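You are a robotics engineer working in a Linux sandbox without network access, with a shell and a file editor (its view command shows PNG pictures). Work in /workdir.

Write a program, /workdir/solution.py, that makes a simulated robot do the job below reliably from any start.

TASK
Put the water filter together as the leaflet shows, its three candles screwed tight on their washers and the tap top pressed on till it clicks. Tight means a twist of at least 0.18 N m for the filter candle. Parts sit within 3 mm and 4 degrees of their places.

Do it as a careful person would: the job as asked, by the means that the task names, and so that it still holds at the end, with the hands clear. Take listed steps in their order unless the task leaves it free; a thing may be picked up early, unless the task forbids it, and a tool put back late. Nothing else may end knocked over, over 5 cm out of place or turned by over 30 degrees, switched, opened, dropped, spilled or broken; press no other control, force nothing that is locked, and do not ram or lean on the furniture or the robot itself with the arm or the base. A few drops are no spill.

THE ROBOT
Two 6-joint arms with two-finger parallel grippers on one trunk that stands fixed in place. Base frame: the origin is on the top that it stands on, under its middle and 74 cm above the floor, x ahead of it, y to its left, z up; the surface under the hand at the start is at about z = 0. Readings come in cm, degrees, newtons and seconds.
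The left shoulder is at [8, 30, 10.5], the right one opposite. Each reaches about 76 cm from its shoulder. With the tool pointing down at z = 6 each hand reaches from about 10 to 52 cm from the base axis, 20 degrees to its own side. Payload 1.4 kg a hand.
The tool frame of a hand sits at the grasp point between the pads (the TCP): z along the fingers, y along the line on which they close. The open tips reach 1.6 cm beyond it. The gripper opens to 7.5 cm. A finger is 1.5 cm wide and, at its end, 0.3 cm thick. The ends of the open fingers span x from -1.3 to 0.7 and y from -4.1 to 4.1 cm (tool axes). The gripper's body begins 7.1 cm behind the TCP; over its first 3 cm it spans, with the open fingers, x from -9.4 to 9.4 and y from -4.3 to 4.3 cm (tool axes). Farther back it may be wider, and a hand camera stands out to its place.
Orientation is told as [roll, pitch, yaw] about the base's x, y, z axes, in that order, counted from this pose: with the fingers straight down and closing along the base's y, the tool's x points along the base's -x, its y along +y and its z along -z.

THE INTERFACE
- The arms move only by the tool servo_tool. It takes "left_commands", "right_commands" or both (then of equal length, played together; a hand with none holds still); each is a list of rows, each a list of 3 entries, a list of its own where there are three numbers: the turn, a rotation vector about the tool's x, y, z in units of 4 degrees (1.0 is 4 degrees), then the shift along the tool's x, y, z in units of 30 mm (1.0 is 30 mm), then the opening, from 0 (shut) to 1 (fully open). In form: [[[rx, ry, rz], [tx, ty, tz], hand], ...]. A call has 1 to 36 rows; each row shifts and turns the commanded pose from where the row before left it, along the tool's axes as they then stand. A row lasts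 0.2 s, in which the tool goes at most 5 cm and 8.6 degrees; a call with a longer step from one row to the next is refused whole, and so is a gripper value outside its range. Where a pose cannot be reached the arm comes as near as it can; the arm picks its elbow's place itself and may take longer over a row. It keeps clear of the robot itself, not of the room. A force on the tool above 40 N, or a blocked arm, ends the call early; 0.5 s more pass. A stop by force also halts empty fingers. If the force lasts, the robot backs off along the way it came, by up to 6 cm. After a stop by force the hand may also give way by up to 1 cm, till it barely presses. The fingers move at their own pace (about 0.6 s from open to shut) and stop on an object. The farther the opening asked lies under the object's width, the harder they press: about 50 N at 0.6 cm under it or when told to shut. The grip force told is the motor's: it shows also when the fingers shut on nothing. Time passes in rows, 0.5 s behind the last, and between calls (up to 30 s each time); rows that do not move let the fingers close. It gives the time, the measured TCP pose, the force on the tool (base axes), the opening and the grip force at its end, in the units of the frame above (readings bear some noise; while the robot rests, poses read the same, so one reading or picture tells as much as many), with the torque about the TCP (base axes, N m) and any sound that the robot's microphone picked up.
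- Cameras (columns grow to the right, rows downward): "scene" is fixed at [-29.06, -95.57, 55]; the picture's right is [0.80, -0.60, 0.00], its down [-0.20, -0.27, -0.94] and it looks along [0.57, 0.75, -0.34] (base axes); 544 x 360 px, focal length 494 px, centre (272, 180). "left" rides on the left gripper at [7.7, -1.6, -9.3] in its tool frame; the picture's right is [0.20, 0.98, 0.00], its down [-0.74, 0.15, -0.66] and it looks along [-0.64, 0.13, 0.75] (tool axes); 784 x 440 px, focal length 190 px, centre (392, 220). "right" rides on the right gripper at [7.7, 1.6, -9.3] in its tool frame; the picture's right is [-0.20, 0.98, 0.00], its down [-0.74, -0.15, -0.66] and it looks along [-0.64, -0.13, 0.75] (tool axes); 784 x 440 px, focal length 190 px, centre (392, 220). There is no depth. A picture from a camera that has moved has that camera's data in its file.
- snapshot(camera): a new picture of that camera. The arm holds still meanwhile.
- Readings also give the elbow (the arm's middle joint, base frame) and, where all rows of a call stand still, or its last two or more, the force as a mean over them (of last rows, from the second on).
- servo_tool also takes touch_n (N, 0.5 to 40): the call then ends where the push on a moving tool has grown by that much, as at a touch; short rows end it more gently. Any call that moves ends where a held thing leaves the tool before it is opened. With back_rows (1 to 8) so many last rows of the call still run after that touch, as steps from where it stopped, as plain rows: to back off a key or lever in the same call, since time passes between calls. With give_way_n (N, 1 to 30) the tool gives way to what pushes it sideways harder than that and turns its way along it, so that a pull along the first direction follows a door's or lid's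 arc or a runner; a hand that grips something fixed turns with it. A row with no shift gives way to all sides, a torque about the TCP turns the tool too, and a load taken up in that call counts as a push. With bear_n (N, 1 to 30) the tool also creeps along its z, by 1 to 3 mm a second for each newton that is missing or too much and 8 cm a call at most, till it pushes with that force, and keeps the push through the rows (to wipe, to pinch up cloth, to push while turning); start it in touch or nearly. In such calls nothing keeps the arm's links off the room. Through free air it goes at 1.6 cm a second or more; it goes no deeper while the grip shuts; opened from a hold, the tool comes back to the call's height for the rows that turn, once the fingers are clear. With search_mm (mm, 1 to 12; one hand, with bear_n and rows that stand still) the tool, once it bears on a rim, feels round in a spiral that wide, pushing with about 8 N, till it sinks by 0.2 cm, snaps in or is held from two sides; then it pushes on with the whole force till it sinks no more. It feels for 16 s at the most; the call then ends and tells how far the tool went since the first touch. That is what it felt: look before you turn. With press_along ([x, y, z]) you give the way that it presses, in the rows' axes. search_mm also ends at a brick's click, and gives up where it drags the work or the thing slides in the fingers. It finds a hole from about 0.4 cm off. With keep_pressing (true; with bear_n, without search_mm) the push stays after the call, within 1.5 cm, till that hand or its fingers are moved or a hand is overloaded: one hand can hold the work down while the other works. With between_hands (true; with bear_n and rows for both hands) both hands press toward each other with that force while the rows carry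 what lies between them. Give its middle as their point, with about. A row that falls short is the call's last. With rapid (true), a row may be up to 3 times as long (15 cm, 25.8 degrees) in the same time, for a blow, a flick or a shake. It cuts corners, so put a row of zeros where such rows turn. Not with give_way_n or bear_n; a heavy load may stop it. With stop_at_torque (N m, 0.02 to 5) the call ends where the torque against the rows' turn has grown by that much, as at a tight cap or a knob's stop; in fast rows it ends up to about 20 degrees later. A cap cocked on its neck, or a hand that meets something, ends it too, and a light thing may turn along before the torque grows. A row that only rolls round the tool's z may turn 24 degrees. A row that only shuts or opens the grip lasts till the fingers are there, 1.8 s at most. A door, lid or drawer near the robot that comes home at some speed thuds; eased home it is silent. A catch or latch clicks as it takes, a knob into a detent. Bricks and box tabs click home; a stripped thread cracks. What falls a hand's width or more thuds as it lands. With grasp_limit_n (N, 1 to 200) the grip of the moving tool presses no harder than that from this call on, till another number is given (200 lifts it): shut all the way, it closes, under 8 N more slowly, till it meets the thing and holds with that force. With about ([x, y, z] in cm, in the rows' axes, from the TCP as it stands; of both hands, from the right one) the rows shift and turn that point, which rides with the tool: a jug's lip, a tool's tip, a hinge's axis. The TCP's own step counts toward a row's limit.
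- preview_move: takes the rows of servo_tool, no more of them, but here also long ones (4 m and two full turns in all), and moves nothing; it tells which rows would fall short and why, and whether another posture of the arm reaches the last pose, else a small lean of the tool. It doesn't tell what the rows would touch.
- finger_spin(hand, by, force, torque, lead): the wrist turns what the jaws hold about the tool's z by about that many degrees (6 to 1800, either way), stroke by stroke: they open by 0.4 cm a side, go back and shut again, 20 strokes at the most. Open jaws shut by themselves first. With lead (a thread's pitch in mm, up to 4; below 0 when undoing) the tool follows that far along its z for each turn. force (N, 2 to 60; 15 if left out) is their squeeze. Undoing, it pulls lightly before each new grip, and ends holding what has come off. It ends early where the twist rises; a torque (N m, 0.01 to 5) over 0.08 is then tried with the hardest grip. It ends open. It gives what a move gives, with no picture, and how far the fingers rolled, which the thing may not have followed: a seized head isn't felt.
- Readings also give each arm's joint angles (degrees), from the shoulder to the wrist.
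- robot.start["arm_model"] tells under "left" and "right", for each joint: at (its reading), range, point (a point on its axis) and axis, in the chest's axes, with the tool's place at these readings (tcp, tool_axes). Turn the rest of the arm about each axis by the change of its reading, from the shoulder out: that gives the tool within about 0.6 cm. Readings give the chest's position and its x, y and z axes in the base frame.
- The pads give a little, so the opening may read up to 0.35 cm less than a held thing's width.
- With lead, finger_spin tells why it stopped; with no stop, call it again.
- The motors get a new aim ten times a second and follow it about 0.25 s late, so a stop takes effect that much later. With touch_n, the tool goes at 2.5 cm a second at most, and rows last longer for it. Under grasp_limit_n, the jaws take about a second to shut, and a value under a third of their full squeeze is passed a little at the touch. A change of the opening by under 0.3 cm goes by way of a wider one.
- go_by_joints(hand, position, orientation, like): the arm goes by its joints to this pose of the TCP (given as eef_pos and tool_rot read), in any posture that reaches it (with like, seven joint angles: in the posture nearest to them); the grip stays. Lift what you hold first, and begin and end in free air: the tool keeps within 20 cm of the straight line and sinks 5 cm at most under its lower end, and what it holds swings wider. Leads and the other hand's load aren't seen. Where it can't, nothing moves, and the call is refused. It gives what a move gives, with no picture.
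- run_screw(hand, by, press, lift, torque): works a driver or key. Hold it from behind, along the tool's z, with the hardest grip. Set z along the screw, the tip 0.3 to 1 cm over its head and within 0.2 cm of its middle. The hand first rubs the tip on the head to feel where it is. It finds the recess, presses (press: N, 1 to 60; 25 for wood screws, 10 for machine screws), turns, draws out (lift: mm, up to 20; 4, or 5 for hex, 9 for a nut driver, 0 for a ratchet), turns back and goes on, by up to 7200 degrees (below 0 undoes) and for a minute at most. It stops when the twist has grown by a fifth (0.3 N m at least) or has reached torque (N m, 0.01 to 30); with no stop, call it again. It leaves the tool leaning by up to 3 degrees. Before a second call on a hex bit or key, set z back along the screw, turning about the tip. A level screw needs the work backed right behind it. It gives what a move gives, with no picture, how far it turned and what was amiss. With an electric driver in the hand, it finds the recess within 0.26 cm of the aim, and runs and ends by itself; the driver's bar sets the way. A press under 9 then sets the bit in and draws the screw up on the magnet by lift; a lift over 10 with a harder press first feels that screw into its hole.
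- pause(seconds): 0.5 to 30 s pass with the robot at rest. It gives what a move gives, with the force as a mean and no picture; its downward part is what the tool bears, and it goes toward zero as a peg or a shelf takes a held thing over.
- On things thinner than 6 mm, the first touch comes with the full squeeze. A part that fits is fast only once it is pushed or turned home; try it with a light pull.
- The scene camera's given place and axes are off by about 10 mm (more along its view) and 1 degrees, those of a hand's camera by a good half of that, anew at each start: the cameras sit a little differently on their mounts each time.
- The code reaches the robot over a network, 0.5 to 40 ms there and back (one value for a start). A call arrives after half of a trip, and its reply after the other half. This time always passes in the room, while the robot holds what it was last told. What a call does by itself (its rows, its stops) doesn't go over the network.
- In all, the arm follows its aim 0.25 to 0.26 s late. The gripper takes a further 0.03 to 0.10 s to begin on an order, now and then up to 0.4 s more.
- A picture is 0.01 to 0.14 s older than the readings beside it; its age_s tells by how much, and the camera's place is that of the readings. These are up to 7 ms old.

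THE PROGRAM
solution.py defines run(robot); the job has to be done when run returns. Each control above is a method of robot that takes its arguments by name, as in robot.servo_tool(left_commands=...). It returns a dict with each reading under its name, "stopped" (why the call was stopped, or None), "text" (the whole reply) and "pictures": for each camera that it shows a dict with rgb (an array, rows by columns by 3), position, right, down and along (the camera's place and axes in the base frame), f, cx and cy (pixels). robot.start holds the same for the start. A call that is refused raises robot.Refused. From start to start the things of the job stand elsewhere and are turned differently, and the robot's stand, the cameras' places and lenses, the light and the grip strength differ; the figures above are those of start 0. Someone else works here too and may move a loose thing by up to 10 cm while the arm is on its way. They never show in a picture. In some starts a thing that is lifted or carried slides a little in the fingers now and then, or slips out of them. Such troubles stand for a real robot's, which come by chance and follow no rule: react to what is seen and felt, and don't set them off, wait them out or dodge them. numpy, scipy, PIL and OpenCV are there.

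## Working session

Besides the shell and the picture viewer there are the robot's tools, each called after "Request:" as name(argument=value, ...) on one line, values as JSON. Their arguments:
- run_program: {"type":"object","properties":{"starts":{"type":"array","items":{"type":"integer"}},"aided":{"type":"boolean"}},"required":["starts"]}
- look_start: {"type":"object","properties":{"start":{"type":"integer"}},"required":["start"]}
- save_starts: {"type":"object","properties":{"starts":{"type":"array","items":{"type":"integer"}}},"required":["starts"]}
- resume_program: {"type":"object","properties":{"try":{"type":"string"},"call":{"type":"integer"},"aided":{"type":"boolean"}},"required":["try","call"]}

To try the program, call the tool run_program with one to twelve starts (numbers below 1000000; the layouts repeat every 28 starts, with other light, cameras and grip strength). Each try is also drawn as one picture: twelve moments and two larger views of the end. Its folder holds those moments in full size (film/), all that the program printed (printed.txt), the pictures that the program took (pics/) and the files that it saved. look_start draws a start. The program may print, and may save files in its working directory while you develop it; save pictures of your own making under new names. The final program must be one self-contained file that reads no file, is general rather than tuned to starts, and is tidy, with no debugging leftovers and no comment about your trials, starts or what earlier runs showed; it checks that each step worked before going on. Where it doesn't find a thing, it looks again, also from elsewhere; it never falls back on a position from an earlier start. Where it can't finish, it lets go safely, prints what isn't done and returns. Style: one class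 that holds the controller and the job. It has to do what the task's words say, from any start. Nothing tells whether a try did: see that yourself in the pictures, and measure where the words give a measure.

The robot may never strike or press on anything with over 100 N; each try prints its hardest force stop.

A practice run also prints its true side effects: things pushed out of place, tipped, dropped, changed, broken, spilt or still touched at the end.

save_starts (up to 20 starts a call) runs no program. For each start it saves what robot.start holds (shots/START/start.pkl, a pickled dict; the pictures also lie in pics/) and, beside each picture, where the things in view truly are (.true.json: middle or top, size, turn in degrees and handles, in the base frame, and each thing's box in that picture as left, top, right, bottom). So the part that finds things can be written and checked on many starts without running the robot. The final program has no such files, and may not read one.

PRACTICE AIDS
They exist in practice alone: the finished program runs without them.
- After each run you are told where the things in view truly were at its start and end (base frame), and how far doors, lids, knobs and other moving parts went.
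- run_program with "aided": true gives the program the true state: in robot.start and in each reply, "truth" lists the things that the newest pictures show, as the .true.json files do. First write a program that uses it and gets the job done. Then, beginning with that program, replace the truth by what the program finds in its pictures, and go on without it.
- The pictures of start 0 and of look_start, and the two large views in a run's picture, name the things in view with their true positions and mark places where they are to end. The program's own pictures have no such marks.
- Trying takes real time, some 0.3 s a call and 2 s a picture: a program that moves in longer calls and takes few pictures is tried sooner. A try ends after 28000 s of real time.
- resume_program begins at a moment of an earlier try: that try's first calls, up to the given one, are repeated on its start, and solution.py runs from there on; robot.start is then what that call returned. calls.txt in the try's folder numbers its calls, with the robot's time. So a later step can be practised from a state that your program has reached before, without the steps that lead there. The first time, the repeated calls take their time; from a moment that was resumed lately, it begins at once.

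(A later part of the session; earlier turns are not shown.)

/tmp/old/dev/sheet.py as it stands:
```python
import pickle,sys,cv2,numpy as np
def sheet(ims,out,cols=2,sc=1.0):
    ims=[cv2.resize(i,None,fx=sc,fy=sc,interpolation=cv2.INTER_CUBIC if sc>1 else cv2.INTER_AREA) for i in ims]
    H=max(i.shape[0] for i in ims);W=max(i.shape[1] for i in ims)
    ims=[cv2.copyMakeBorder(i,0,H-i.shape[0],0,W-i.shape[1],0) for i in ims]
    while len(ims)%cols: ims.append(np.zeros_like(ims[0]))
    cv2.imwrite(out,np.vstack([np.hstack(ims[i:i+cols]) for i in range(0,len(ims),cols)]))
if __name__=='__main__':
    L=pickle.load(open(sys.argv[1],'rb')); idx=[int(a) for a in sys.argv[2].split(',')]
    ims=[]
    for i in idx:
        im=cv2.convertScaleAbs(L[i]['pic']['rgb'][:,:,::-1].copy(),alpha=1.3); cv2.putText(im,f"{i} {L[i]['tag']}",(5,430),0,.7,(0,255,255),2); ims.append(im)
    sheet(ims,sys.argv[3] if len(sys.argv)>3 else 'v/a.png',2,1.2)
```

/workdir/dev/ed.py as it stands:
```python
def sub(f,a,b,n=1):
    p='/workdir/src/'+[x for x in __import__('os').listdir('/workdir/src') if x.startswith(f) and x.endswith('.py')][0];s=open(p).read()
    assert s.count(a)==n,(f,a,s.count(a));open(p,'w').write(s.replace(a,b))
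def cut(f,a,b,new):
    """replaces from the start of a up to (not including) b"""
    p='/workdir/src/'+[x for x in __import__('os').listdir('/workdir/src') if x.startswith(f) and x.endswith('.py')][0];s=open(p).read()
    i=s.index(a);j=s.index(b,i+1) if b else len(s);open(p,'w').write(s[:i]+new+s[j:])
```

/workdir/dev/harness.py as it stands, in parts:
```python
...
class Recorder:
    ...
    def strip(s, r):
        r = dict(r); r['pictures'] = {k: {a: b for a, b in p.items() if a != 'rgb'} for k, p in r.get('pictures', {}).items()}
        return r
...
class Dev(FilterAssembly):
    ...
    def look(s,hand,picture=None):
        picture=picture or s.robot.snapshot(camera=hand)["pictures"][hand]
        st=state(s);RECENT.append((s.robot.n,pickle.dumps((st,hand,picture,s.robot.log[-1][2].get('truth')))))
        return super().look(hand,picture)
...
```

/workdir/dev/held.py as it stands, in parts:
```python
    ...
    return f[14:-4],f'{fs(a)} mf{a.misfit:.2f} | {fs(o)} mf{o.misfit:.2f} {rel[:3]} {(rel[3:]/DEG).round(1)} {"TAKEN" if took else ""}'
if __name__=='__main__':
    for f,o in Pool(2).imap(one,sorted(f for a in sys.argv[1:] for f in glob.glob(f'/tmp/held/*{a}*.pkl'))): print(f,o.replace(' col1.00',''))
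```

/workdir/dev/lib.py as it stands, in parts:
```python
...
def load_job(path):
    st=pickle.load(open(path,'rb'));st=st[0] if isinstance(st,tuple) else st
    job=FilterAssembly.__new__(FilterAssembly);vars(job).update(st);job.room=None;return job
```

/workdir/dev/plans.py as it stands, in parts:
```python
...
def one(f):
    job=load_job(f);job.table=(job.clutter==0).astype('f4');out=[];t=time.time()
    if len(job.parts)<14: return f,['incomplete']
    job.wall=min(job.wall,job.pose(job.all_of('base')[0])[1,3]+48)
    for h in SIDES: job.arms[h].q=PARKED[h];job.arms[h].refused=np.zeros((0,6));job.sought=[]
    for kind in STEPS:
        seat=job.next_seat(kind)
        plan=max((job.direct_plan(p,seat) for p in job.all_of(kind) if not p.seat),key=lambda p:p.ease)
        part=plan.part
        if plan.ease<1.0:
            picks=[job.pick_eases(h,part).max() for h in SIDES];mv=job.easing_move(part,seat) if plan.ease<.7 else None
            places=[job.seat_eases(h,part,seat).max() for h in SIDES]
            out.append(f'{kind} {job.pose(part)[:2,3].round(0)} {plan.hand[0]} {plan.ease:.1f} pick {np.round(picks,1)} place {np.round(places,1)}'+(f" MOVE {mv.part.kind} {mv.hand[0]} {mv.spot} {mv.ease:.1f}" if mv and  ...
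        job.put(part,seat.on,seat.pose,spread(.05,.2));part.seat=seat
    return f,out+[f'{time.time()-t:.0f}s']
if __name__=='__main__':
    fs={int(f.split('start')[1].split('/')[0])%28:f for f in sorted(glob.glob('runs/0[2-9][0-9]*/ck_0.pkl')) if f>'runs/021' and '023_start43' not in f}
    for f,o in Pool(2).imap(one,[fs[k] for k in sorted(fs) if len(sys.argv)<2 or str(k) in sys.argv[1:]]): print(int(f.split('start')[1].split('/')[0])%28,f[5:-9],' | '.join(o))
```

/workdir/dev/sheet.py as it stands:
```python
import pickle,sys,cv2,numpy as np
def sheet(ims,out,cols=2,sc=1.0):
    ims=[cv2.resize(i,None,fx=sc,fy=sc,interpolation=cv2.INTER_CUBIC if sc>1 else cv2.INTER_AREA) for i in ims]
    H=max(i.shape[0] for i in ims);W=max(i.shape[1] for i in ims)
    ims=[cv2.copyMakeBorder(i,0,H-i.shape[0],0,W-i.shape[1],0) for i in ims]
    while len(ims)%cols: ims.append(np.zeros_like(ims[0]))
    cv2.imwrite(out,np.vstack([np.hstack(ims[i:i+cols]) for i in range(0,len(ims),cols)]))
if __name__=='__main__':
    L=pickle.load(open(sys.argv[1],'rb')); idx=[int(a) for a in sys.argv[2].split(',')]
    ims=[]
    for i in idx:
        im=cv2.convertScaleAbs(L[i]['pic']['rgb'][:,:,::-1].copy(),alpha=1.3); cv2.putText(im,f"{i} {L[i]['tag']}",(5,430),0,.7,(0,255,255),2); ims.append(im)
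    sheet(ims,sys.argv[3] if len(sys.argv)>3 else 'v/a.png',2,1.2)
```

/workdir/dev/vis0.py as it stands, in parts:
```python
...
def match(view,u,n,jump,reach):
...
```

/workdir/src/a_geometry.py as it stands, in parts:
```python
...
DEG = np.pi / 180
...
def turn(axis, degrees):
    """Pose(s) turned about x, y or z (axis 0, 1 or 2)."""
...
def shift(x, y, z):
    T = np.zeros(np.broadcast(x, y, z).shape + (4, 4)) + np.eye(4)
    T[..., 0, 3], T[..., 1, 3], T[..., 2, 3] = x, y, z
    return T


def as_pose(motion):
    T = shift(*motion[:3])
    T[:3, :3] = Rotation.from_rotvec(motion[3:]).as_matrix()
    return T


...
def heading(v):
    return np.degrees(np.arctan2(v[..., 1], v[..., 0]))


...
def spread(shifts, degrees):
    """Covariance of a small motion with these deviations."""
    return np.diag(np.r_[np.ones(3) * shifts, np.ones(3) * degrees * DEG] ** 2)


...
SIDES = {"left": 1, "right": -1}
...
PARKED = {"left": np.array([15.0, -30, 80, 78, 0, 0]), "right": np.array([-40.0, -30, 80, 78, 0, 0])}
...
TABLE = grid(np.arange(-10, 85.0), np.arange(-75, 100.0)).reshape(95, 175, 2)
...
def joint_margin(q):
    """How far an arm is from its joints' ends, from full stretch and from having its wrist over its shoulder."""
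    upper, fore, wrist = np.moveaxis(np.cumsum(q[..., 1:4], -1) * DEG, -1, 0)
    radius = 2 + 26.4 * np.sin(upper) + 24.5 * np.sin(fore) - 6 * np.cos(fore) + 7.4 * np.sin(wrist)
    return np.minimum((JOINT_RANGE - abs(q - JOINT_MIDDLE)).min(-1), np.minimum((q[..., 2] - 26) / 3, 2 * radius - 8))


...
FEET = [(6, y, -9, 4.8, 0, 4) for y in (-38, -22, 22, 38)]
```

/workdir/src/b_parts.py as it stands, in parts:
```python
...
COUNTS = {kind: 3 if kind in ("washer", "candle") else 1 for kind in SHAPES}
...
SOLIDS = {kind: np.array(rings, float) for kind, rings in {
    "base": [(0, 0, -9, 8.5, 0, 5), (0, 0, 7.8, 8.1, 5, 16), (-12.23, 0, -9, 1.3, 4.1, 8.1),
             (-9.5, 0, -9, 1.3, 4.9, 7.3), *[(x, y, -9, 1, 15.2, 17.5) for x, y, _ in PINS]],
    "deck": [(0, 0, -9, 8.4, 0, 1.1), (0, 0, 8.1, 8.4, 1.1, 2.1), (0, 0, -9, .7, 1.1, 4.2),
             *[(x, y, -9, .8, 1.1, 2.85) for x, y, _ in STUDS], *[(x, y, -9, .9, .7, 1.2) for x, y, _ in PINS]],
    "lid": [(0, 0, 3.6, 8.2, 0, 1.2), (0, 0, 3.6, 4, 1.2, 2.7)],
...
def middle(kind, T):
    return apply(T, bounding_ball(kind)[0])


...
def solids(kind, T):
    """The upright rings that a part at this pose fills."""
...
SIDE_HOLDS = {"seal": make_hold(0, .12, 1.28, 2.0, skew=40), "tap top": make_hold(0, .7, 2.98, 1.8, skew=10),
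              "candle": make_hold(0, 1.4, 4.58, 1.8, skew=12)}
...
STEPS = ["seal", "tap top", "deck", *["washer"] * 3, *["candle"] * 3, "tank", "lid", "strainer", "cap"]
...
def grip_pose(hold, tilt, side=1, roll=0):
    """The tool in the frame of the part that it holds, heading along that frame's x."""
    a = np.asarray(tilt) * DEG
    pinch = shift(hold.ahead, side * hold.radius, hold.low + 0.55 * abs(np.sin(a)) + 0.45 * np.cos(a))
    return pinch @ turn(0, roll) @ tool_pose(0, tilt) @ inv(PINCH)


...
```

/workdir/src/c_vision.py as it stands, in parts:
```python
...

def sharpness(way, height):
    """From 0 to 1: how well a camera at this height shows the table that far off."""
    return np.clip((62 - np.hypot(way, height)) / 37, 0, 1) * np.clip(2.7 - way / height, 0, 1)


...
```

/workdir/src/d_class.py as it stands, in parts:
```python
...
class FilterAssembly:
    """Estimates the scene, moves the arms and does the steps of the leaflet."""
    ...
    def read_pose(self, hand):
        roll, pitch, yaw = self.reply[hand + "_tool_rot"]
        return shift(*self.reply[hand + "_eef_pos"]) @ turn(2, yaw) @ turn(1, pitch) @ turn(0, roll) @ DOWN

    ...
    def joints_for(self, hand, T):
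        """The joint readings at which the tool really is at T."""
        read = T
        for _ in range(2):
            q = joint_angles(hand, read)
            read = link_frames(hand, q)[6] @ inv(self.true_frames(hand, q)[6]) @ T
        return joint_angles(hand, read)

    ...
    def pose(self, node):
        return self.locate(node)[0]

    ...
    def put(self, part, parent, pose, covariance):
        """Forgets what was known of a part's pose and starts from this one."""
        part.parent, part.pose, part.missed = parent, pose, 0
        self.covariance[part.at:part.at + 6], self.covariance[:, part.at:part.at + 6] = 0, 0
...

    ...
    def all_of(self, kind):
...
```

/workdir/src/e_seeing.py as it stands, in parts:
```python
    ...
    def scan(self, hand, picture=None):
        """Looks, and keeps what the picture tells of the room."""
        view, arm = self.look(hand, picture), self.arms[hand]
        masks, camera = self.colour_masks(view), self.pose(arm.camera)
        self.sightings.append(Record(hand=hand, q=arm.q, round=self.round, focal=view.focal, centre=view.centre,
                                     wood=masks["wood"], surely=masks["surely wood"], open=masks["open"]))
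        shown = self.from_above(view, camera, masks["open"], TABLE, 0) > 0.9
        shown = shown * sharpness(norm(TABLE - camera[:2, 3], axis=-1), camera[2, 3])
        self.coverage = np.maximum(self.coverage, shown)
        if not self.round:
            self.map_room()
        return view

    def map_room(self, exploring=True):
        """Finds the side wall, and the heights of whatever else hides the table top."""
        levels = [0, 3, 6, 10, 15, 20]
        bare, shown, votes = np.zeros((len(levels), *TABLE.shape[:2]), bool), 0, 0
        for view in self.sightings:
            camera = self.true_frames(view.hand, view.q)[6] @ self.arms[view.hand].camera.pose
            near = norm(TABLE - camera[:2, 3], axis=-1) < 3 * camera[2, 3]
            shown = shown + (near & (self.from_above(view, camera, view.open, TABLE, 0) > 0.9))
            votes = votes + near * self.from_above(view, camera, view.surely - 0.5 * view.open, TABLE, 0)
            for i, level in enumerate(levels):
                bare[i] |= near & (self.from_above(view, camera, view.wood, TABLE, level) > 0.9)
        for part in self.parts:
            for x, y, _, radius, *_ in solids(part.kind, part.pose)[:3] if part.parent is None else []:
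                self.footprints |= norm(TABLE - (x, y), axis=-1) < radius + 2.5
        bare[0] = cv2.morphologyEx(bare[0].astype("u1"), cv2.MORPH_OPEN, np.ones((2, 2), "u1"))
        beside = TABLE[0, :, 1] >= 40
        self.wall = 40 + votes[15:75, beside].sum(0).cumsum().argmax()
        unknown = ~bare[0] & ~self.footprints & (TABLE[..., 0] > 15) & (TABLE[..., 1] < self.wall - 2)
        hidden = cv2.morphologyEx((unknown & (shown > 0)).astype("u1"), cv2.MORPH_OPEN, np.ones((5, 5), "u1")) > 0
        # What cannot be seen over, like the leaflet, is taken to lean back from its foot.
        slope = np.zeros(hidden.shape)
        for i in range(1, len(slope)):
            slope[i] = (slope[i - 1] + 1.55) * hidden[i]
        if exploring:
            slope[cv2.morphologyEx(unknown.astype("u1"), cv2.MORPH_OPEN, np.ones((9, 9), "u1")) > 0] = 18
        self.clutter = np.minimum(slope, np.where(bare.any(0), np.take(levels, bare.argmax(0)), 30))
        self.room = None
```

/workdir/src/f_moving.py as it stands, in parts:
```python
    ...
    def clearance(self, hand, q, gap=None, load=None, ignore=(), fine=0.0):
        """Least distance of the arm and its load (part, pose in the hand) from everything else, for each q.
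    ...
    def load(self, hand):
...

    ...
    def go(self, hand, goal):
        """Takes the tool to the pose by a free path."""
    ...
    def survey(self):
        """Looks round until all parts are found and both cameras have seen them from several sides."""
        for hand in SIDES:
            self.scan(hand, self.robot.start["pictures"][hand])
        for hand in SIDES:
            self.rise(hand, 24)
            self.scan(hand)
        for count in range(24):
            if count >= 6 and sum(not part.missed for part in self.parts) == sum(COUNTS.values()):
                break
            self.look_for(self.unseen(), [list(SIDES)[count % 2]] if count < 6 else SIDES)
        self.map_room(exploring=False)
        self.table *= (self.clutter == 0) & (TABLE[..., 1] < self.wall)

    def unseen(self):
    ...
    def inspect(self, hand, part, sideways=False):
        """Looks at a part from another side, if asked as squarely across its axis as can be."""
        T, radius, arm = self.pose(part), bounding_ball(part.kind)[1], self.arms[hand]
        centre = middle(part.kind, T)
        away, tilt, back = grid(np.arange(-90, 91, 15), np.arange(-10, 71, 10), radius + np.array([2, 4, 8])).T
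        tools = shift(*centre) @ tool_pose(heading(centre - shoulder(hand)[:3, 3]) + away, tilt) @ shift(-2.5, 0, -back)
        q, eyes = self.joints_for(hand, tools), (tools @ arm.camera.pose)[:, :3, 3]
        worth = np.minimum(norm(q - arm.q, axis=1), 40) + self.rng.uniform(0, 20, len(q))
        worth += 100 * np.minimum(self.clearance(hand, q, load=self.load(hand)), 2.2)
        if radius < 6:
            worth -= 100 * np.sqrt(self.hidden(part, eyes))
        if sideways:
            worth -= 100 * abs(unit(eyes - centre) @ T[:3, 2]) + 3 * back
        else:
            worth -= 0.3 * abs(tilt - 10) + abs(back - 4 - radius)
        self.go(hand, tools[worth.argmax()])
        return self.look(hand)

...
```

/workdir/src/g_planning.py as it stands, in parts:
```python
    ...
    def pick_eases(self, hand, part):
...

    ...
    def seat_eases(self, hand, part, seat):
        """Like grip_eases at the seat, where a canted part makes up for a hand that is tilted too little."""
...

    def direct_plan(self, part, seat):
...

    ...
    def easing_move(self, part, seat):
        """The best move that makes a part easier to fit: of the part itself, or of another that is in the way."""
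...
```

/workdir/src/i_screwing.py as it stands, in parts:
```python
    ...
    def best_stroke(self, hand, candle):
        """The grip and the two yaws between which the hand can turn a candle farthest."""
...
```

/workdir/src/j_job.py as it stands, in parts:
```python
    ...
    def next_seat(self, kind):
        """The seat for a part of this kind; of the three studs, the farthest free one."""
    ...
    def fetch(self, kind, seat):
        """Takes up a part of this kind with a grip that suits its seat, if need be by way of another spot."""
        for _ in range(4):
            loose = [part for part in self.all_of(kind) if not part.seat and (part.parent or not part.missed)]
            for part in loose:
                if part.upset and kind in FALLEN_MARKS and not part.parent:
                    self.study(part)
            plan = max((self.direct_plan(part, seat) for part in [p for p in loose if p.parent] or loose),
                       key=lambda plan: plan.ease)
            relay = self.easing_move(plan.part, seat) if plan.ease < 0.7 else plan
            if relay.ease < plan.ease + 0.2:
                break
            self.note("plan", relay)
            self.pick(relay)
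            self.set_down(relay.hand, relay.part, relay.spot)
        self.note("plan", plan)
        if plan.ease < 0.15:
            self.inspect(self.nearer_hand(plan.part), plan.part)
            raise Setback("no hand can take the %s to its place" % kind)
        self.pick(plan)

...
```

View /workdir/runs/038_start619/film.png

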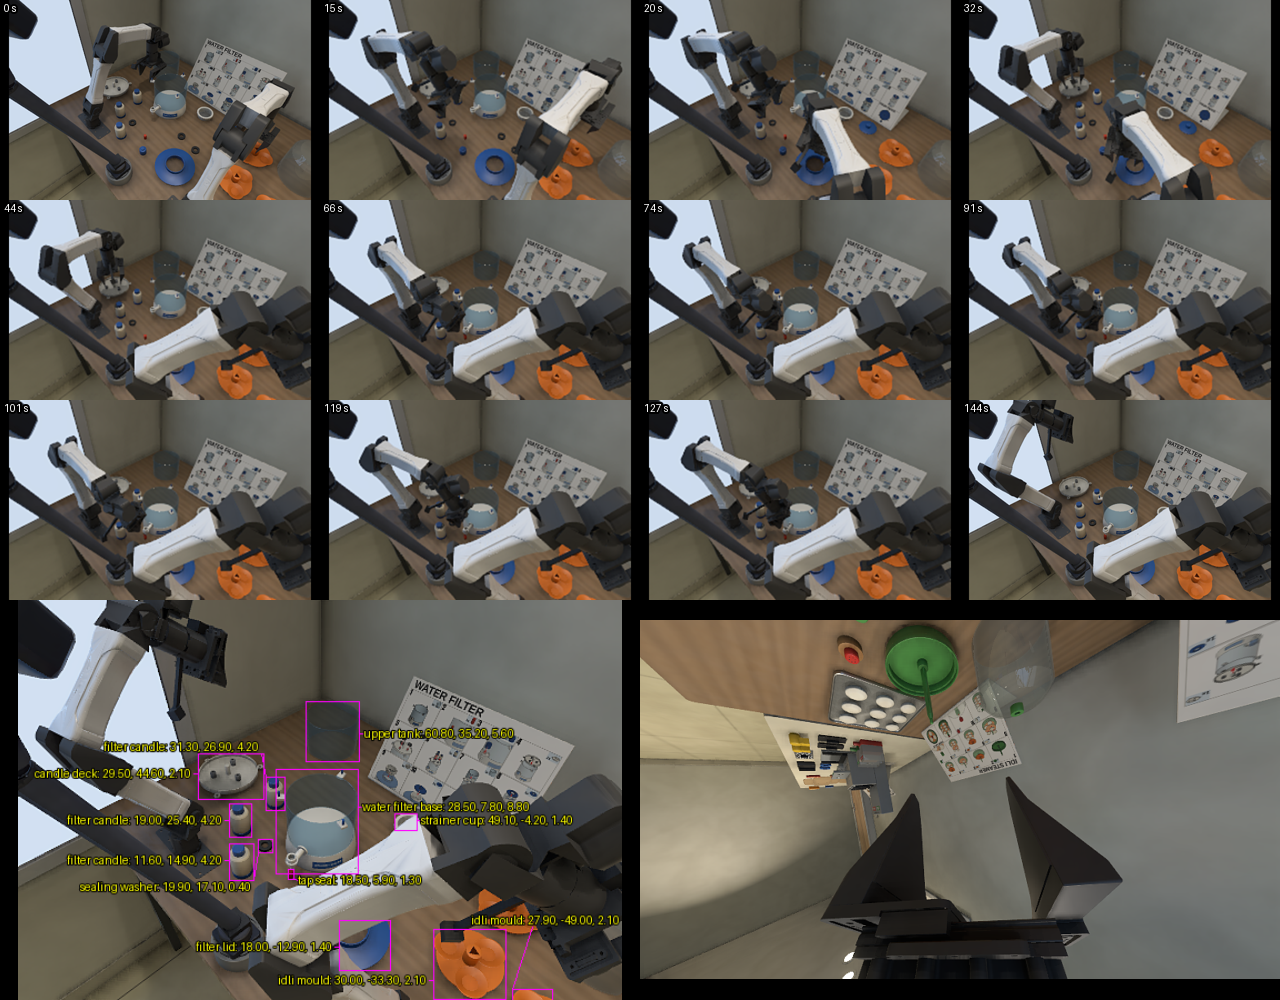

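```bash
cd /workdir; cat dev/lib.py; cat > dev/t40.py <<'EOF'
from lib import *
st,_,_=pickle.load(open('runs/038_start611/ck_s409.pkl','rb'));job=FilterAssembly.__new__(FilterAssembly);vars(job).update(st);job.room=None
job.arms['left'].refused=np.zeros((0,6))
part=[p for p in job.all_of('candle') if not p.seat][0];T=job.pose(part);print(T.round(2),middle('candle',T))
hold=SIDE_HOLDS['candle']
for along in (0,-1.5,-3):
  for tilt in (30,36,40,44,48,52,56):
    tool=shift(*(middle('candle',T)+along*T[:3,2])[:2],0)@turn(2,heading(T[:2,2])+np.array([-12,0.]))@grip_pose(hold,tilt)
    out=[]
    for up in (0,4):
        q=job.joints_for('left',shift(0,0,up)@tool);out+= [joint_margin(q).round(1),job.clearance('left',q,hold.width+hold.play,ignore=[part],fine=1.4).round(1)]
    print(along,tilt,*out)
print(job.clutter[66:90:1,85:112:2].round(0))
EOF
python3 dev/t40.py
```

```text
import glob,pickle,sys,time,json,os
exec(compile(''.join(open(f).read() for f in sorted(glob.glob('/workdir/src/*.py'))),'/workdir/solution.py','exec'))
from sheet import sheet
np.set_printoptions(linewidth=200,suppress=True,precision=2)
NAMES={'water filter base':'base','tap seal':'seal','tap top':'tap top','candle deck':'deck','sealing washer':'washer','upper tank':'tank','filter lid':'lid','strainer cup':'strainer','filler cap':'cap','filter candle':'candle'}
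def true_pose(t):
    k=NAMES[t['name']];c=np.array(t['centre'],float);c[2]=t['foot_top_z'][0]
    if k=='base': return shift(*c)@turn(2,t['yaw']+90)@shift(1.79,0,0)
    if k=='deck': return shift(*c)@turn(2,t['yaw']+90)@shift(-.8,0,0)
    return shift(*c)
def draw(job,view,sc=2):
    im=cv2.resize(cv2.convertScaleAbs(view.rgb[:,:,::-1]*(1-.3*(view.free[...,None]==0)),alpha=1.3),None,fx=sc,fy=sc,interpolation=cv2.INTER_CUBIC)
    C=job.pose(job.arms[view.hand].camera)
    for p in job.parts:
        e=expected_edges(view,C,p.kind,job.pose(p),job.scene(p))
        if e is None: continue
        u=project(view,apply(inv(C)@job.pose(p),e.points));off,ok=edge_offsets(view,u,e,2)
        for a,o,g in zip(u,off,ok): cv2.circle(im,tuple(int(b) for b in ((a+.5)*sc-.5).round()),1,(0,255,0) if g and abs(o)<.8 else (0,255,255) if g else (0,0,255),-1)
    return im
def fs(f): return 'none' if f is None else f'n{f.count} sh{f.share:.2f} col{f.colours:.2f} sur{f.surprise:.0f}{f" m{f.marks}:{f.marks_share:.2f}" if f.marks>3 else ""} {"ok" if f.good else "BAD"}'
def load_log(run):
    L=pickle.load(open(f'runs/{run}/log.pkl','rb'))
    for c in ('left','right','scene'):
        files=sorted(glob.glob(f'runs/{run}/pics/*_{c}.png'),key=lambda f:int(os.path.basename(f).split('_')[0]))
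        ps=[r['pictures'][c] for name,kw,r in L if c in r['pictures']]
        for p,f in zip(ps[::-1],files[::-1]): p['rgb']=cv2.imread(f)[:,:,::-1].copy()
    return L
class Replay:
    def __init__(s,L): s.L=L;s.n=0;s.start=L[0][2];s.Refused=RuntimeError
    def __getattr__(s,name):
        def call(**kw):
            s.n+=1;assert s.L[s.n][0]==name,(s.n,name,s.L[s.n][0]);return s.L[s.n][2]
        return call
def rescan(L,note=None,each=None,stop=None):
    """runs the estimator over a log's pictures, whatever moves were made"""
    job=FilterAssembly(Record(start=L[0][2]))
    if note: job.note=note
    for h in SIDES:
        v=job.scan(h,L[0][2]['pictures'][h])
        if each: each(job,v,0)
    for n,(name,kw,r) in enumerate(L[:stop]):
        if name=='servo_tool': job.take_reading(r,'left' if 'left_commands' in kw else 'right',[])
        if name=='snapshot' and kw['camera']!='scene':
            v=job.scan(kw['camera'],r['pictures'][kw['camera']])
            if each: each(job,v,n)
    return job
def room_picture(job):
    im=cv2.applyColorMap((job.clutter*8).clip(0,255).astype('u1'),cv2.COLORMAP_JET);im=cv2.resize(im,None,fx=4,fy=4,interpolation=0)
    px=lambda x,y:(int((y+75.5)*4),int((x+10.5)*4))
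    for p in job.parts: cv2.circle(im,px(*job.pose(p)[:2,3]),int(SOLIDS[p.kind][0,3]*4),(255,255,255),1)
    cv2.line(im,px(80,-75),px(80,job.wall),(0,255,0));cv2.line(im,px(-10,job.wall),px(80,job.wall),(0,255,0))
    return im[::-1,::-1].copy()
def load_job(path):
    st=pickle.load(open(path,'rb'));st=st[0] if isinstance(st,tuple) else st
    job=FilterAssembly.__new__(FilterAssembly);vars(job).update(st);job.room=None;return job
[[-0.   -0.29  0.96 62.09]
 [-0.    0.96  0.29 24.72]
 [-1.    0.   -0.    2.35]
 [ 0.    0.    0.    1.  ]] [66.11 25.94  2.35]
0 30 [-4.1 -4.1] [-3. -3.] [-4.1 -4.1] [-3. -3.]
0 36 [5.8 4. ] [-0.9 -0.9] [ 0.7 -4.1] [-0.2 -3. ]
0 40 [10.   8.5] [-0.9 -0.9] [7.  5.1] [1.9 0.8]
0 44 [13.1 11.8] [-0.9 -1. ] [10.8  9.3] [1.5 0.5]
0 48 [15.8 14.5] [-0.9 -1.7] [13.8 12.4] [ 0.9 -0.1]
0 52 [18.  16.8] [-0.9 -2.2] [16.4 15. ] [-0.1 -1.1]
0 56 [20.  18.8] [-1.2 -2.9] [18.6 17.3] [-0.8 -2.2]
-1.5 30 [ 0.9 -4.1] [-0. -3.] [-4.1 -4.1] [-3. -3.]
-1.5 36 [9.1 7.8] [ 0.6 -0.2] [5.7 3.8] [1.9 0.9]
-1.5 40 [12.5 11.2] [ 0.1 -0.7] [9.9 8.4] [1.6 0.8]
-1.5 44 [15.3 14. ] [-0.4 -1.3] [13.1 11.8] [1.  0.3]
-1.5 48 [17.7 16.4] [-1.2 -2.4] [15.8 14.5] [ 0.2 -0.9]
-1.5 52 [19.8 18.5] [-1.6 -3.2] [18.2 16.9] [-0.6 -1.9]
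-1.5 56 [21.7 20.4] [-1.8 -3.7] [20.3 19. ] [-1.2 -2.7]
-3 30 [5.9 4.5] [ 0.5 -0.3] [ 0.4 -4.1] [-0.4 -3. ]
-3 36 [11.7 10.6] [ 0.2 -0.6] [8.9 7.5] [1.  0.5]
-3 40 [14.7 13.5] [-0.4 -1.2] [12.3 11. ] [0.8 0.2]
-3 44 [17.2 16. ] [-1.3 -2.3] [15.2 13.9] [ 0.3 -0.5]
-3 48 [19.4 18.2] [-1.9 -3.3] [17.6 16.4] [-0.4 -1.6]
-3 52 [21.4 20.2] [-2.1 -3.9] [19.8 18.6] [-1.  -2.4]
-3 56 [23.2 22. ] [-2.1 -4.1] [21.8 20.5] [-1.8 -3.4]
[[ 0.  0.  0.  0.  0.  0.  0.  0.  0.  0.  0.  0.  0.  0.]
 [ 0.  0.  0.  0.  0.  0.  0.  0.  0.  0.  0.  0.  0.  0.]
 [ 0.  0.  0.  0.  0.  0.  0.  0.  0.  0.  0.  0.  0.  0.]
 [ 2.  2.  2.  2.  0.  0.  0.  0.  0.  0.  0.  0.  0.  0.]
 [ 3.  3.  3.  3.  0.  0.  0.  0.  0.  0.  0.  0.  0.  0.]
 [ 5.  5.  5.  5.  0.  0.  0.  0.  0.  0.  0.  0.  0.  0.]
 [ 6.  6.  6.  6.  0.  0.  0.  0.  0.  0.  0.  0.  0.  0.]
 [ 8.  8.  8.  8.  0.  0.  0.  0.  0.  0.  0.  0.  0.  0.]
 [ 9.  9.  9.  9.  0.  0.  0.  0.  0.  0.  0.  0.  0.  0.]
 [11. 11. 11. 11.  0.  0.  0.  0.  0.  0.  0.  0.  0.  0.]
 [12. 12. 12. 12.  0.  0.  2.  2.  2.  0.  0.  0.  0.  0.]
 [14. 10. 14. 14.  0.  0.  3.  3.  3.  0.  0.  0.  0.  0.]
 [10. 16. 10.  6.  0.  0.  5.  5.  3.  0.  0.  0.  0.  0.]
 [17. 17. 17. 17.  0.  0.  6.  6.  3.  0.  0.  0.  0.  0.]
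 [19. 19. 19. 19.  0.  0.  8.  8.  3.  0.  0.  0.  0.  0.]
 [20. 20. 20. 20.  0.  0.  9.  9.  3.  0.  0.  0.  0.  0.]
 [22. 22. 22. 22.  0.  2.  3.  3.  3.  0.  0.  0.  0.  0.]
 [23. 23.  3. 23.  2.  3.  3.  3.  3.  0.  0.  0.  0.  0.]
 [25. 25. 25. 25.  3.  5. 14. 14.  0.  0.  0.  0.  0.  0.]
 [10. 26. 26. 26.  5.  6. 16. 16.  0.  0.  0.  0.  0.  0.]
 [28. 28. 28. 28.  6.  8. 17.  6.  0.  0.  0.  0.  0.  0.]
 [29. 29. 29. 29.  8.  9. 19. 19.  0.  0.  0.  0.  0.  0.]
 [30. 30. 30. 30.  9. 11.  0.  0.  0.  0.  0.  0.  0.  0.]
 [30.  6. 30. 30. 11. 12.  0.  0.  0.  0.  0.  0.  2.  2.]]
```

```bash
cd /workdir; grep -H MOVED runs/0[23]*/notes.txt | sed 's/runs\///; s/\/notes.txt:/ /' | sort -u -t' ' -k3,9 | cut -c1-150 | awk '{print}' | head -70; ls runs | wc -l
```

```text
038_start617 21 MOVED tap seal [19.7, 51.1, 1.3] [22.7, 41.8, 0.7] 103.0 -155.0 90 ([21.11, 49.8, 5.53], [21.45, -42.92, 35.44])
033_start82 19 MOVED tap seal [25.2, 29.8, 1.3] [19.3, 35.0, 0.7] -170.0 -132.0 90 ([25.08, 30.83, 6.81], [21.47, -43.05, 35.57])
029_start75 134 MOVED tap seal [25.8, 36.6, 0.6] [26.9, 35.2, 0.7] -52.0 128.0 90 ([25.17, 36.85, 2.86], [21.29, -42.74, 35.48])
029_start75 215 MOVED tap seal [26.9, 35.2, 0.7] [28.1, 33.5, 0.7] 128.0 -53.0 90 ([26.0, 35.0, 2.99], [21.29, -42.74, 35.48])
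025_start16 30 MOVED tap seal [52.6, 22.5, 0.7] [52.4, 19.5, 0.7] -94.0 86.0 90 ([52.05, 41.46, 18.99], [21.25, -42.79, 35.34])
027_start18 22 MOVED tap seal [53.1, 23.3, 1.3] [58.6, 20.3, 0.7] 55.0 58.0 90 ([53.21, 23.55, 5.79], [21.31, -42.86, 35.31])
022_start10 60 MOVED tap seal [54.4, -3.1, 1.3] [53.0, -4.5, 0.7] 32.0 100.0 90 ([25.28, 35.21, 35.32], [56.11, -2.97, 1.56])
027_start18 24 MOVED tap seal [58.6, 20.3, 0.7] [59.8, 19.7, 0.7] 58.0 58.0 90 ([52.99, 23.58, 9.14], [21.31, -42.85, 35.31])
022_start6 45 MOVED tap top [15.2, -10.2, 1.6] [14.7, -8.9, 1.6] 30.0 30.0 0 ([16.73, -14.1, 10.46], [21.34, -42.83, 35.39])
037_start601 47 MOVED tap top [16.0, 2.9, 1.6] [9.0, 4.1, 1.6] -49.0 -51.0 0 ([15.38, 2.33, 7.34], [21.22, -42.74, 35.56])
027_start21 95 MOVED tap top [16.6, -2.3, 1.6] [18.7, -8.3, 1.6] 159.0 158.0 0 ([16.82, -1.12, 6.31], [21.2, -42.81, 35.69])
022_start6 43 MOVED tap top [17.8, -16.5, 1.6] [15.2, -10.2, 1.6] 34.0 30.0 0 ([17.24, -16.89, 8.32], [21.34, -42.83, 35.39])
027_start21 133 MOVED tap top [19.2, -13.0, 1.7] [17.7, -13.3, 1.5] -157.0 -151.0 90 ([20.39, -11.4, 2.53], [21.46, -42.82, 35.44])
038_start615 47 MOVED tap top [20.5, -3.7, 1.6] [13.5, 2.8, 1.6] -168.0 -172.0 0 ([20.97, -2.93, 6.77], [21.22, -42.73, 35.47])
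036_start91 689 MOVED upper tank [48.6, 30.1, 5.6] [49.0, 31.3, 5.6] -8.0 -8.0 0 ([46.32, 21.51, 11.3], [21.41, -42.73, 35.32])
022_start7 59 MOVED upper tank [53.0, 24.7, 5.6] [62.2, 24.7, 5.6] -5.0 -6.0 0 ([54.42, 11.11, 16.27], [21.3, -42.82, 35.63])
025_start24 17 MOVED upper tank [54.5, 30.3, 5.6] [59.0, 22.3, 5.6] 27.0 28.0 0 ([55.07, 14.97, 14.76], [15.53, 0.3, 14.12])
028_start26 102 MOVED upper tank [55.2, 42.8, 5.6] [58.6, 36.6, 5.6] 146.0 144.0 0 ([49.42, 29.17, 14.48], [30.0, -7.47, 13.72])
037_start605 9 MOVED upper tank [64.2, 52.7, 5.6] [57.5, 46.5, 5.6] 162.0 165.0 0 ([49.28, 54.97, 13.62], [14.38, 2.02, 25.55])
038_start619 19 MOVED water filter base [39.1, 12.3, 8.8] [29.0, 7.4, 8.8] -88.0 -79.0 0 ([21.81, 9.92, 17.29], [21.3, -42.68, 35.45])
024_start11 20 MOVED water filter base [39.7, 0.0, 8.8] [45.7, 5.6, 8.8] -90.0 -91.0 0 ([25.38, 35.09, 35.26], [52.8, -11.06, 12.84])
023_start34 5 MOVED water filter base [39.7, 5.0, 8.8] [35.2, 0.7, 8.8] -90.0 -90.0 0 ([12.56, 5.33, 25.21], [39.83, -29.72, 23.96])
033_start82 286 MOVED water filter base [40.3, 13.7, 8.8] [40.2, 12.6, 9.1] -83.0 -90.0 2 ([42.79, 11.45, 26.95], [21.45, -42.96, 35.44])
033_start82 284 MOVED water filter base [40.9, 14.4, 9.3] [42.2, 13.5, 10.5] -87.0 -83.0 11 ([49.77, 10.12, 28.03], [21.46, -42.95, 35.44])
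024_start12 5 MOVED water filter base [41.8, 4.8, 8.8] [46.4, 10.2, 8.8] -94.0 -95.0 0 ([12.85, 6.6, 24.47], [39.92, -29.74, 23.32])
033_start82 285 MOVED water filter base [42.2, 13.5, 10.5] [40.3, 13.7, 8.8] -83.0 -83.0 0 ([50.16, 10.46, 27.64], [21.46, -42.95, 35.44])
121
```

```bash
cd /workdir; cat > dev/mc.py <<'EOF'
"""virtual planning after a part was slid by someone: mc.py KIND N"""
from lib import *
from multiprocessing import Pool
def gap(job,part,T):
    g=99
    for a in solids(part.kind,T):
        for o in job.parts:
            if o is part: continue
            for b in solids(o.kind,job.pose(o)):
                if a[4]<b[5] and b[4]<a[5]: g=min(g,norm(a[:2]-b[:2])-a[3]-b[3])
    room=distance_transform_edt((job.clutter==0)&(TABLE[...,1]<job.wall))
    c=(T[:2,3]-TABLE[0,0]).round().astype(int)
    g=min(g,room[c[0],c[1]]-SOLIDS[part.kind][0,3])
    for f in FEET: g=min(g,norm(T[:2,3]-f[:2])-f[3]-SOLIDS[part.kind][0,3])
    return g
def virtual(job,steps=STEPS):
    out=[]
    for kind in steps:
        for _ in range(5):
            seat=job.next_seat(kind)
            plan=max((job.direct_plan(p,seat) for p in job.all_of(kind) if not p.seat),key=lambda p:p.ease)
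            if plan.ease>=.7 or _==4: break
            mv=job.easing_move(plan.part,seat)
            if mv.ease<max(plan.ease+.2,.15): break
            out.append(f'{kind}({plan.ease:.1f}):mv {mv.part.kind} {mv.ease:.1f}')
            if getattr(mv,'goal',None) is not None: mv.part.pose=mv.goal
            elif mv.spot is None: return out+['side'],True
            else: mv.part.pose=shift(*mv.spot,0)@turn(2,heading(mv.part.pose[:2,0]))
        part=plan.part
        if plan.ease<.15:
            picks=[job.pick_eases(h,part).max() for h in SIDES];places=[job.seat_eases(h,part,seat).max() for h in SIDES]
            return out+[f'FAIL {kind} {job.pose(part)[:2,3].round(0)} pick {np.round(picks,1)} place {np.round(places,1)}'],False
        job.put(part,seat.on,seat.pose,spread(.05,.2));part.seat=seat
        if kind=='candle':
            w=max(job.best_stroke(h,part).worth for h in SIDES)
            if w<20: out.append(f'stroke {w:.0f}')
    return out,True
def fresh(f):
    job=load_job(f);job.table=(job.clutter==0).astype('f4')
    job.wall=min(job.wall,job.pose(job.all_of('base')[0])[1,3]+48)
    for h in SIDES: job.arms[h].q=PARKED[h];job.arms[h].refused=np.zeros((0,6));job.sought=[]
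    return job
def one(a):
    f,seed=a;job=fresh(f);rng=np.random.default_rng(seed)
    part=job.all_of(sys.argv[1])[seed%COUNTS[sys.argv[1]]]
    for _ in range(200):
        d=rng.uniform(5,10)*turn(2,rng.uniform(0,360))[:3,0];T=shift(*d)@part.pose@turn(2,rng.uniform(-9,9))
        if gap(job,part,T)>1: break
    else: return a,None,['no room'],True
    part.pose=T;t=time.time();o,ok=virtual(job)
    return a,T[:2,3].round(0),o+[f'{time.time()-t:.0f}s'],ok
def layouts():
    fs={}
    for f in sorted(glob.glob('runs/0[2-9][0-9]*/ck_0.pkl')):
        if f>'runs/021' and '023_start43' not in f and len(load_job(f).parts)==14: fs[int(f.split('start')[1].split('/')[0])%28]=f
    return fs
if __name__=='__main__':
    fs=layouts();n=int(sys.argv[2]);jobs=[(fs[s%28],s) for s in (range(n) if len(sys.argv)<4 else map(int,sys.argv[3:]))];bad=0
    for (f,s),at,o,ok in Pool(2).imap(one,jobs):
        bad+=not ok
        if not ok or any('stroke' in x or 'base' in x for x in o) or len(sys.argv)>3: print(s,f[5:-9],at,' | '.join(o),flush=True)
    print(bad,'of',len(jobs))
EOF
timeout 570 python3 dev/mc.py base 112
```

```text
74 037_start606 [44. 22.] FAIL seal [54. 22.] pick [-1. -1.] place [1.8 1.8] | 2s
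1 of 112
```

```bash
cd /workdir; for k in tank "seal" "tap top"; do echo "## $k"; timeout 280 python3 dev/mc.py "$k" 56; done
```

```text
## tank
0 of 56
## seal
45 037_start605 [11. 29.] FAIL seal [11. 29.] pick [-1. -1.] place [1.7 1.6] | 3s
1 of 56
## tap top
29 038_start617 [13. 32.] FAIL tap top [13. 32.] pick [ 0. -1.] place [1.8 1.3] | 5s
33 038_start621 [ 3. -3.] FAIL tap top [ 3. -3.] pick [-1. -1.] place [1.7 1.7] | 6s
36 036_start92 [ 3. -0.] FAIL tap top [ 3. -0.] pick [-1. -1.] place [1.8 1.7] | 6s
40 037_start600 [ 14. -31.] FAIL tap top [ 14. -31.] pick [-1. -1.] place [1.8 1.7] | 3s
4 of 56
```

```bash
cd /workdir; cat > dev/slips.py <<'EOF'
import glob,pickle,re,sys,numpy as np
for d in sorted(glob.glob('runs/0*')):
    try: notes=open(d+'/notes.txt').read().split('\n');L=None
    except Exception: continue
    for l in notes:
        m=re.match(r'(\d+) SETBACK the (.*) has slipped out.*?(\[.*)',l)
        if m:
            n=int(m[1])
            try: L=L or pickle.load(open(d+'/log.pkl','rb'));r=L[n][2];h='left' if 'left_commands' in L[n][1] else 'right'
            except Exception: print(d[5:],n,m[2],'?');continue
            print(d[5:],n,m[2],np.round(r[h+'_eef_pos']),r.get('heard'),m[3].replace("'",'').replace('place, ','')[:50],'|',open(d+'/printed.txt').read().strip()[-30:].replace('\n',' '))
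EOF
python3 dev/slips.py
```

```text
021_start2 75 deck [39. 33. 23.] None [fit, hover, come_near, go, play] | P the tank is not where it was
021_start2 88 deck [35. 40.  8.] None [fit, fetch, pick, settle, slide, play] | P the tank is not where it was
024_start10 175 candle [44. 15. 13.] None [fetch, pick, settle, slide, play] | candle is nowhere to be seen).
025_start16 30 seal [52. 41. 19.] None [hover, come_near, go, play, play] | n take the seal to its place).
025_start19 31 seal [26. 24. 19.] None [hover, come_near, go, play, play] | e (the left hand was held up).
025_start19 72 tap top [32. 10.  8.] None [hover, come_near, go, play, play] | e (the left hand was held up).
025_start19 111 deck [37. 54. 16.] None [hover, come_near, go, play, play] | e (the left hand was held up).
025_start19 147 washer [31. -4. 25.] None [hover, come_near, go, play, play] | e (the left hand was held up).
025_start19 190 washer [45. 43. 24.] None [hover, come_near, go, play, play] | e (the left hand was held up).
025_start19 258 candle [27. 15. 20.] None [hover, come_near, go, play, play] | e (the left hand was held up).
025_start19 274 candle [42. 37. 28.] None [hover, come_near, go, play, play] | e (the left hand was held up).
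025_start19 290 candle [21. 12. 22.] None [hover, come_near, go, play, play] | e (the left hand was held up).
025_start23 38 seal [53.  3. 14.] None [hover, come_near, go, play, play] | id not arrive (out of reach)).
025_start23 77 tap top [ 16. -10.   9.] None [hover, come_near, go, play, play] | id not arrive (out of reach)).
025_start23 93 tap top [24. 17. 21.] thud [hover, come_near, go, play, play] | id not arrive (out of reach)).
025_start24 35 seal [36. -4. 26.] None [hover, come_near, go, play, play] | e seal is nowhere to be seen).
027_start14 30 seal [27.  2. 17.] None [hover, come_near, go, play, play] | e candle is not where it was).
027_start14 69 tap top [ 35. -16.   9.] None [hover, come_near, go, play, play] | e candle is not where it was).
027_start14 208 deck [45. 27. 20.] None [hover, come_near, go, play, play] | e candle is not where it was).
027_start14 250 washer [33.  0. 25.] None [hover, come_near, go, play, play] | e candle is not where it was).
027_start14 270 washer [36. -9. 11.] None [hover, come_near, go, play, play] | e candle is not where it was).
027_start20 30 seal [39. 15. 25.] None [hover, come_near, go, play, play] | e deck is nowhere to be seen).
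027_start20 73 tap top [44. 18. 10.] None [hover, come_near, go, play, play] | e deck is nowhere to be seen).
027_start20 115 deck [47. 20. 27.] None [hover, come_near, go, play, play] | e deck is nowhere to be seen).
027_start21 32 seal [23.  1. 10.] None [hover, come_near, go, play, play] |  water filter is put together.
027_start21 111 tap top [19. -6.  7.] None [hover, come_near, go, play, play] |  water filter is put together.
027_start21 180 deck [30. 36. 12.] None [hover, come_near, go, play, play] |  water filter is put together.
027_start21 192 deck [31. 33. 16.] None [hover, come_near, go, play, play] |  water filter is put together.
027_start21 235 washer [30.  1. 21.] None [hover, come_near, go, play, play] |  water filter is put together.
027_start21 252 washer [15.  4. 10.] None [hover, come_near, go, play, play] |  water filter is put together.
027_start21 290 candle [18. 19. 20.] None [hover, come_near, go, play, play] |  water filter is put together.
027_start21 308 candle [ 4. 12. 15.] None [hover, come_near, go, play, play] |  water filter is put together.
029_start75 241 seal [27. 33.  4.] None [fetch, pick, settle, slide, play] | (the fingers missed the seal).
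029_start77 164 candle [ 5. 13. 24.] thud [hover, come_near, go, play] |  water filter is put together.
029_start77 182 candle [15. 18. 12.] None [fetch, pick, settle, slide, play] |  water filter is put together.
033_start75 532 strainer [51.  5. 23.] None [hover, come_near, go, play] |  water filter is put together.
033_start83 526 strainer [ 41. -13.   6.] None [fetch, pick, settle, slide, play] |  water filter is put together.
036_start76 576 strainer [47. -9.  7.] None [fetch, pick, settle, slide, play] |  water filter is put together.
036_start92 83 deck [32. 34.  7.] None [fetch, pick, settle, slide, play] |  water filter is put together.
036_start92 204 candle [28. -2. 26.] None [hover, come_near, go, play] |  water filter is put together.
038_start611 282 candle [60. 23. 13.] None [fetch, pick, settle, slide, play] |  free path for the left hand).
038_start611 297 candle [60. 23. 12.] None [set_down, hover, come_near, go, play] |  free path for the left hand).
```

```bash
cd /workdir/dev; cat > _e.py <<'EOF'
from ed import *
sub('e_','''        if not self.round:
            self.map_room()
        return view

    def map_room(self, exploring=True):''','''        self.map_room()
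        return view

    def map_room(self):''')
sub('e_','''        if exploring:
            slope[cv2.morphologyEx(unknown.astype("u1"), cv2.MORPH_OPEN, np.ones((9, 9), "u1")) > 0] = 18
        self.clutter = np.minimum(slope, np.where(bare.any(0), np.take(levels, bare.argmax(0)), 30))
        self.room = None
''','''        if self.round:
            slope = np.minimum(slope, self.clutter)
            self.table = ((slope == 0) & (TABLE < (76, self.wall)).all(-1)).astype("f4")
        else:
            slope = np.maximum(slope, 18 * opened(unknown, 9))
        self.clutter = np.minimum(slope, np.where(bare.any(0), np.take(levels, bare.argmax(0)), 30))
        self.room = None
''')
sub('e_','''bare[0] = cv2.morphologyEx(bare[0].astype("u1"), cv2.MORPH_OPEN, np.ones((2, 2), "u1"))''','''bare[0] = opened(bare[0], 2)''')
sub('e_','''hidden = cv2.morphologyEx((unknown & (shown > 0)).astype("u1"), cv2.MORPH_OPEN, np.ones((5, 5), "u1")) > 0''','''hidden = opened(unknown & (shown > 0), 5)''')
sub('c_','''def sharpness(way, height):''','''def opened(mask, size):
    """The mask without its specks and strips of less than this size."""
    return cv2.morphologyEx(mask.astype("u1"), cv2.MORPH_OPEN, np.ones((size, size), "u1")) > 0


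def sharpness(way, height):''')
sub('f_','''        self.map_room(exploring=False)
        self.table *= (self.clutter == 0) & (TABLE[..., 1] < self.wall)
''','''        self.round = 1
        self.map_room()
''')
sub('f_','''        self.go(hand, tools[worth.argmax()])
        return self.look(hand)''','''        self.go(hand, tools[worth.argmax()])
        return self.look(hand) if part.parent else self.scan(hand)''')
sub('j_','''if relay.ease < plan.ease + 0.2:''','''if relay.ease < max(plan.ease + 0.2, 0.15):''')
EOF
python3 _e.py; cd ..; grep -n "sightings" src/* dev/harness.py | cut -c1-170
cat > dev/t41.py <<'EOF'
from lib import *
import re
tot={}
for d in sorted(glob.glob('runs/03[4-8]*')):
    try: L=pickle.load(open(d+'/log.pkl','rb'));job=load_job(d+'/ck_0.pkl')
    except Exception: continue
    notes=open(d+'/notes.txt').read().split('\n');kind=None;shuts=[]
    for l in notes:
        m=re.match(r'(\d+) plan ([a-z ]+) \[',l)
        if m: kind=m[2]
        m=re.match(r'(\d+) shut',l)
        if m: shuts.append((int(m[1]),kind))
    for n,kind in shuts:
        P=[];r=L[n][2]
        for name,kw,rep in L[n+1:n+9]:
            if name!='servo_tool': continue
            h='left' if 'left_commands' in kw else 'right'
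            if kw[h+'_commands'][0][2]>0: break
            job.reply=r;T=job.read_pose(h)
            for row in kw[h+'_commands']:
                T=T@as_pose(np.r_[np.array(row[1])*3,np.array(row[0])*4*DEG]);P.append(T[:3,3])
            r=rep
        if len(P)<5: continue
        P=np.array(P);b=job.pose(job.all_of('base')[0])[:2,3];k=job.pose(job.all_of('tank')[0])[:2,3]
        tot.setdefault(kind,[]).append((len(P),P[:,2].max(),((norm(P[:,:2]-b,axis=1)<9)&(P[:,2]>15)).mean(),((norm(P[:,:2]-k,axis=1)<9)&(P[:,2]>11)).mean()))
for k,v in tot.items(): print(k,len(v),np.mean(v,0),np.max(v,0))
EOF
python3 dev/t41.py
```

```text
src/d_class.py:24:        self.arms, self.parts, self.sightings, self.round = {}, [], [], 0
src/e_seeing.py:146:        if not self.arms[hand].held and (len(self.sightings) < 12 or not self.arms[hand].camera.found):
src/e_seeing.py:285:        self.sightings.append(Record(hand=hand, q=arm.q, round=self.round, focal=view.focal, centre=view.centre,
src/e_seeing.py:297:        for view in self.sightings:
src/f_moving.py:237:            for earlier in self.sightings:
dev/harness.py:28:def state(job): return {**{k: v for k, v in vars(job).items() if k not in ('robot', 'room')},'sightings':[Record(hand=s.hand,q=s.q,round=s.round) for s 
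dev/harness.py:85:            v.sightings=None;pickle.dump((v,C,s.pose(p),p.kind,getattr(p,'laid',None)),open(f'st_{n:04d}.pkl','wb'))
seal 39 [35.82 22.1   0.02  0.  ] [59.   26.05  0.17  0.  ]
tap top 36 [35.14 24.34  0.03  0.  ] [49.   30.17  0.29  0.  ]
deck 36 [40.97 26.44  0.35  0.01] [54.   30.93  0.52  0.31]
washer 110 [40.18 26.16  0.4   0.  ] [61.   35.59  0.66  0.  ]
candle 91 [35.96 32.46  0.34  0.  ] [51.   42.58  0.54  0.1 ]
tank 34 [46.47 42.08  0.39  0.25] [76.   51.83  1.    0.96]
lid 28 [43.5  37.55  0.27  0.  ] [48.   44.03  0.4   0.  ]
strainer 30 [43.03 38.71  0.3   0.  ] [64.   50.31  0.48  0.  ]
cap 35 [42.57 34.87  0.25  0.  ] [51.   42.77  0.49  0.  ]
```

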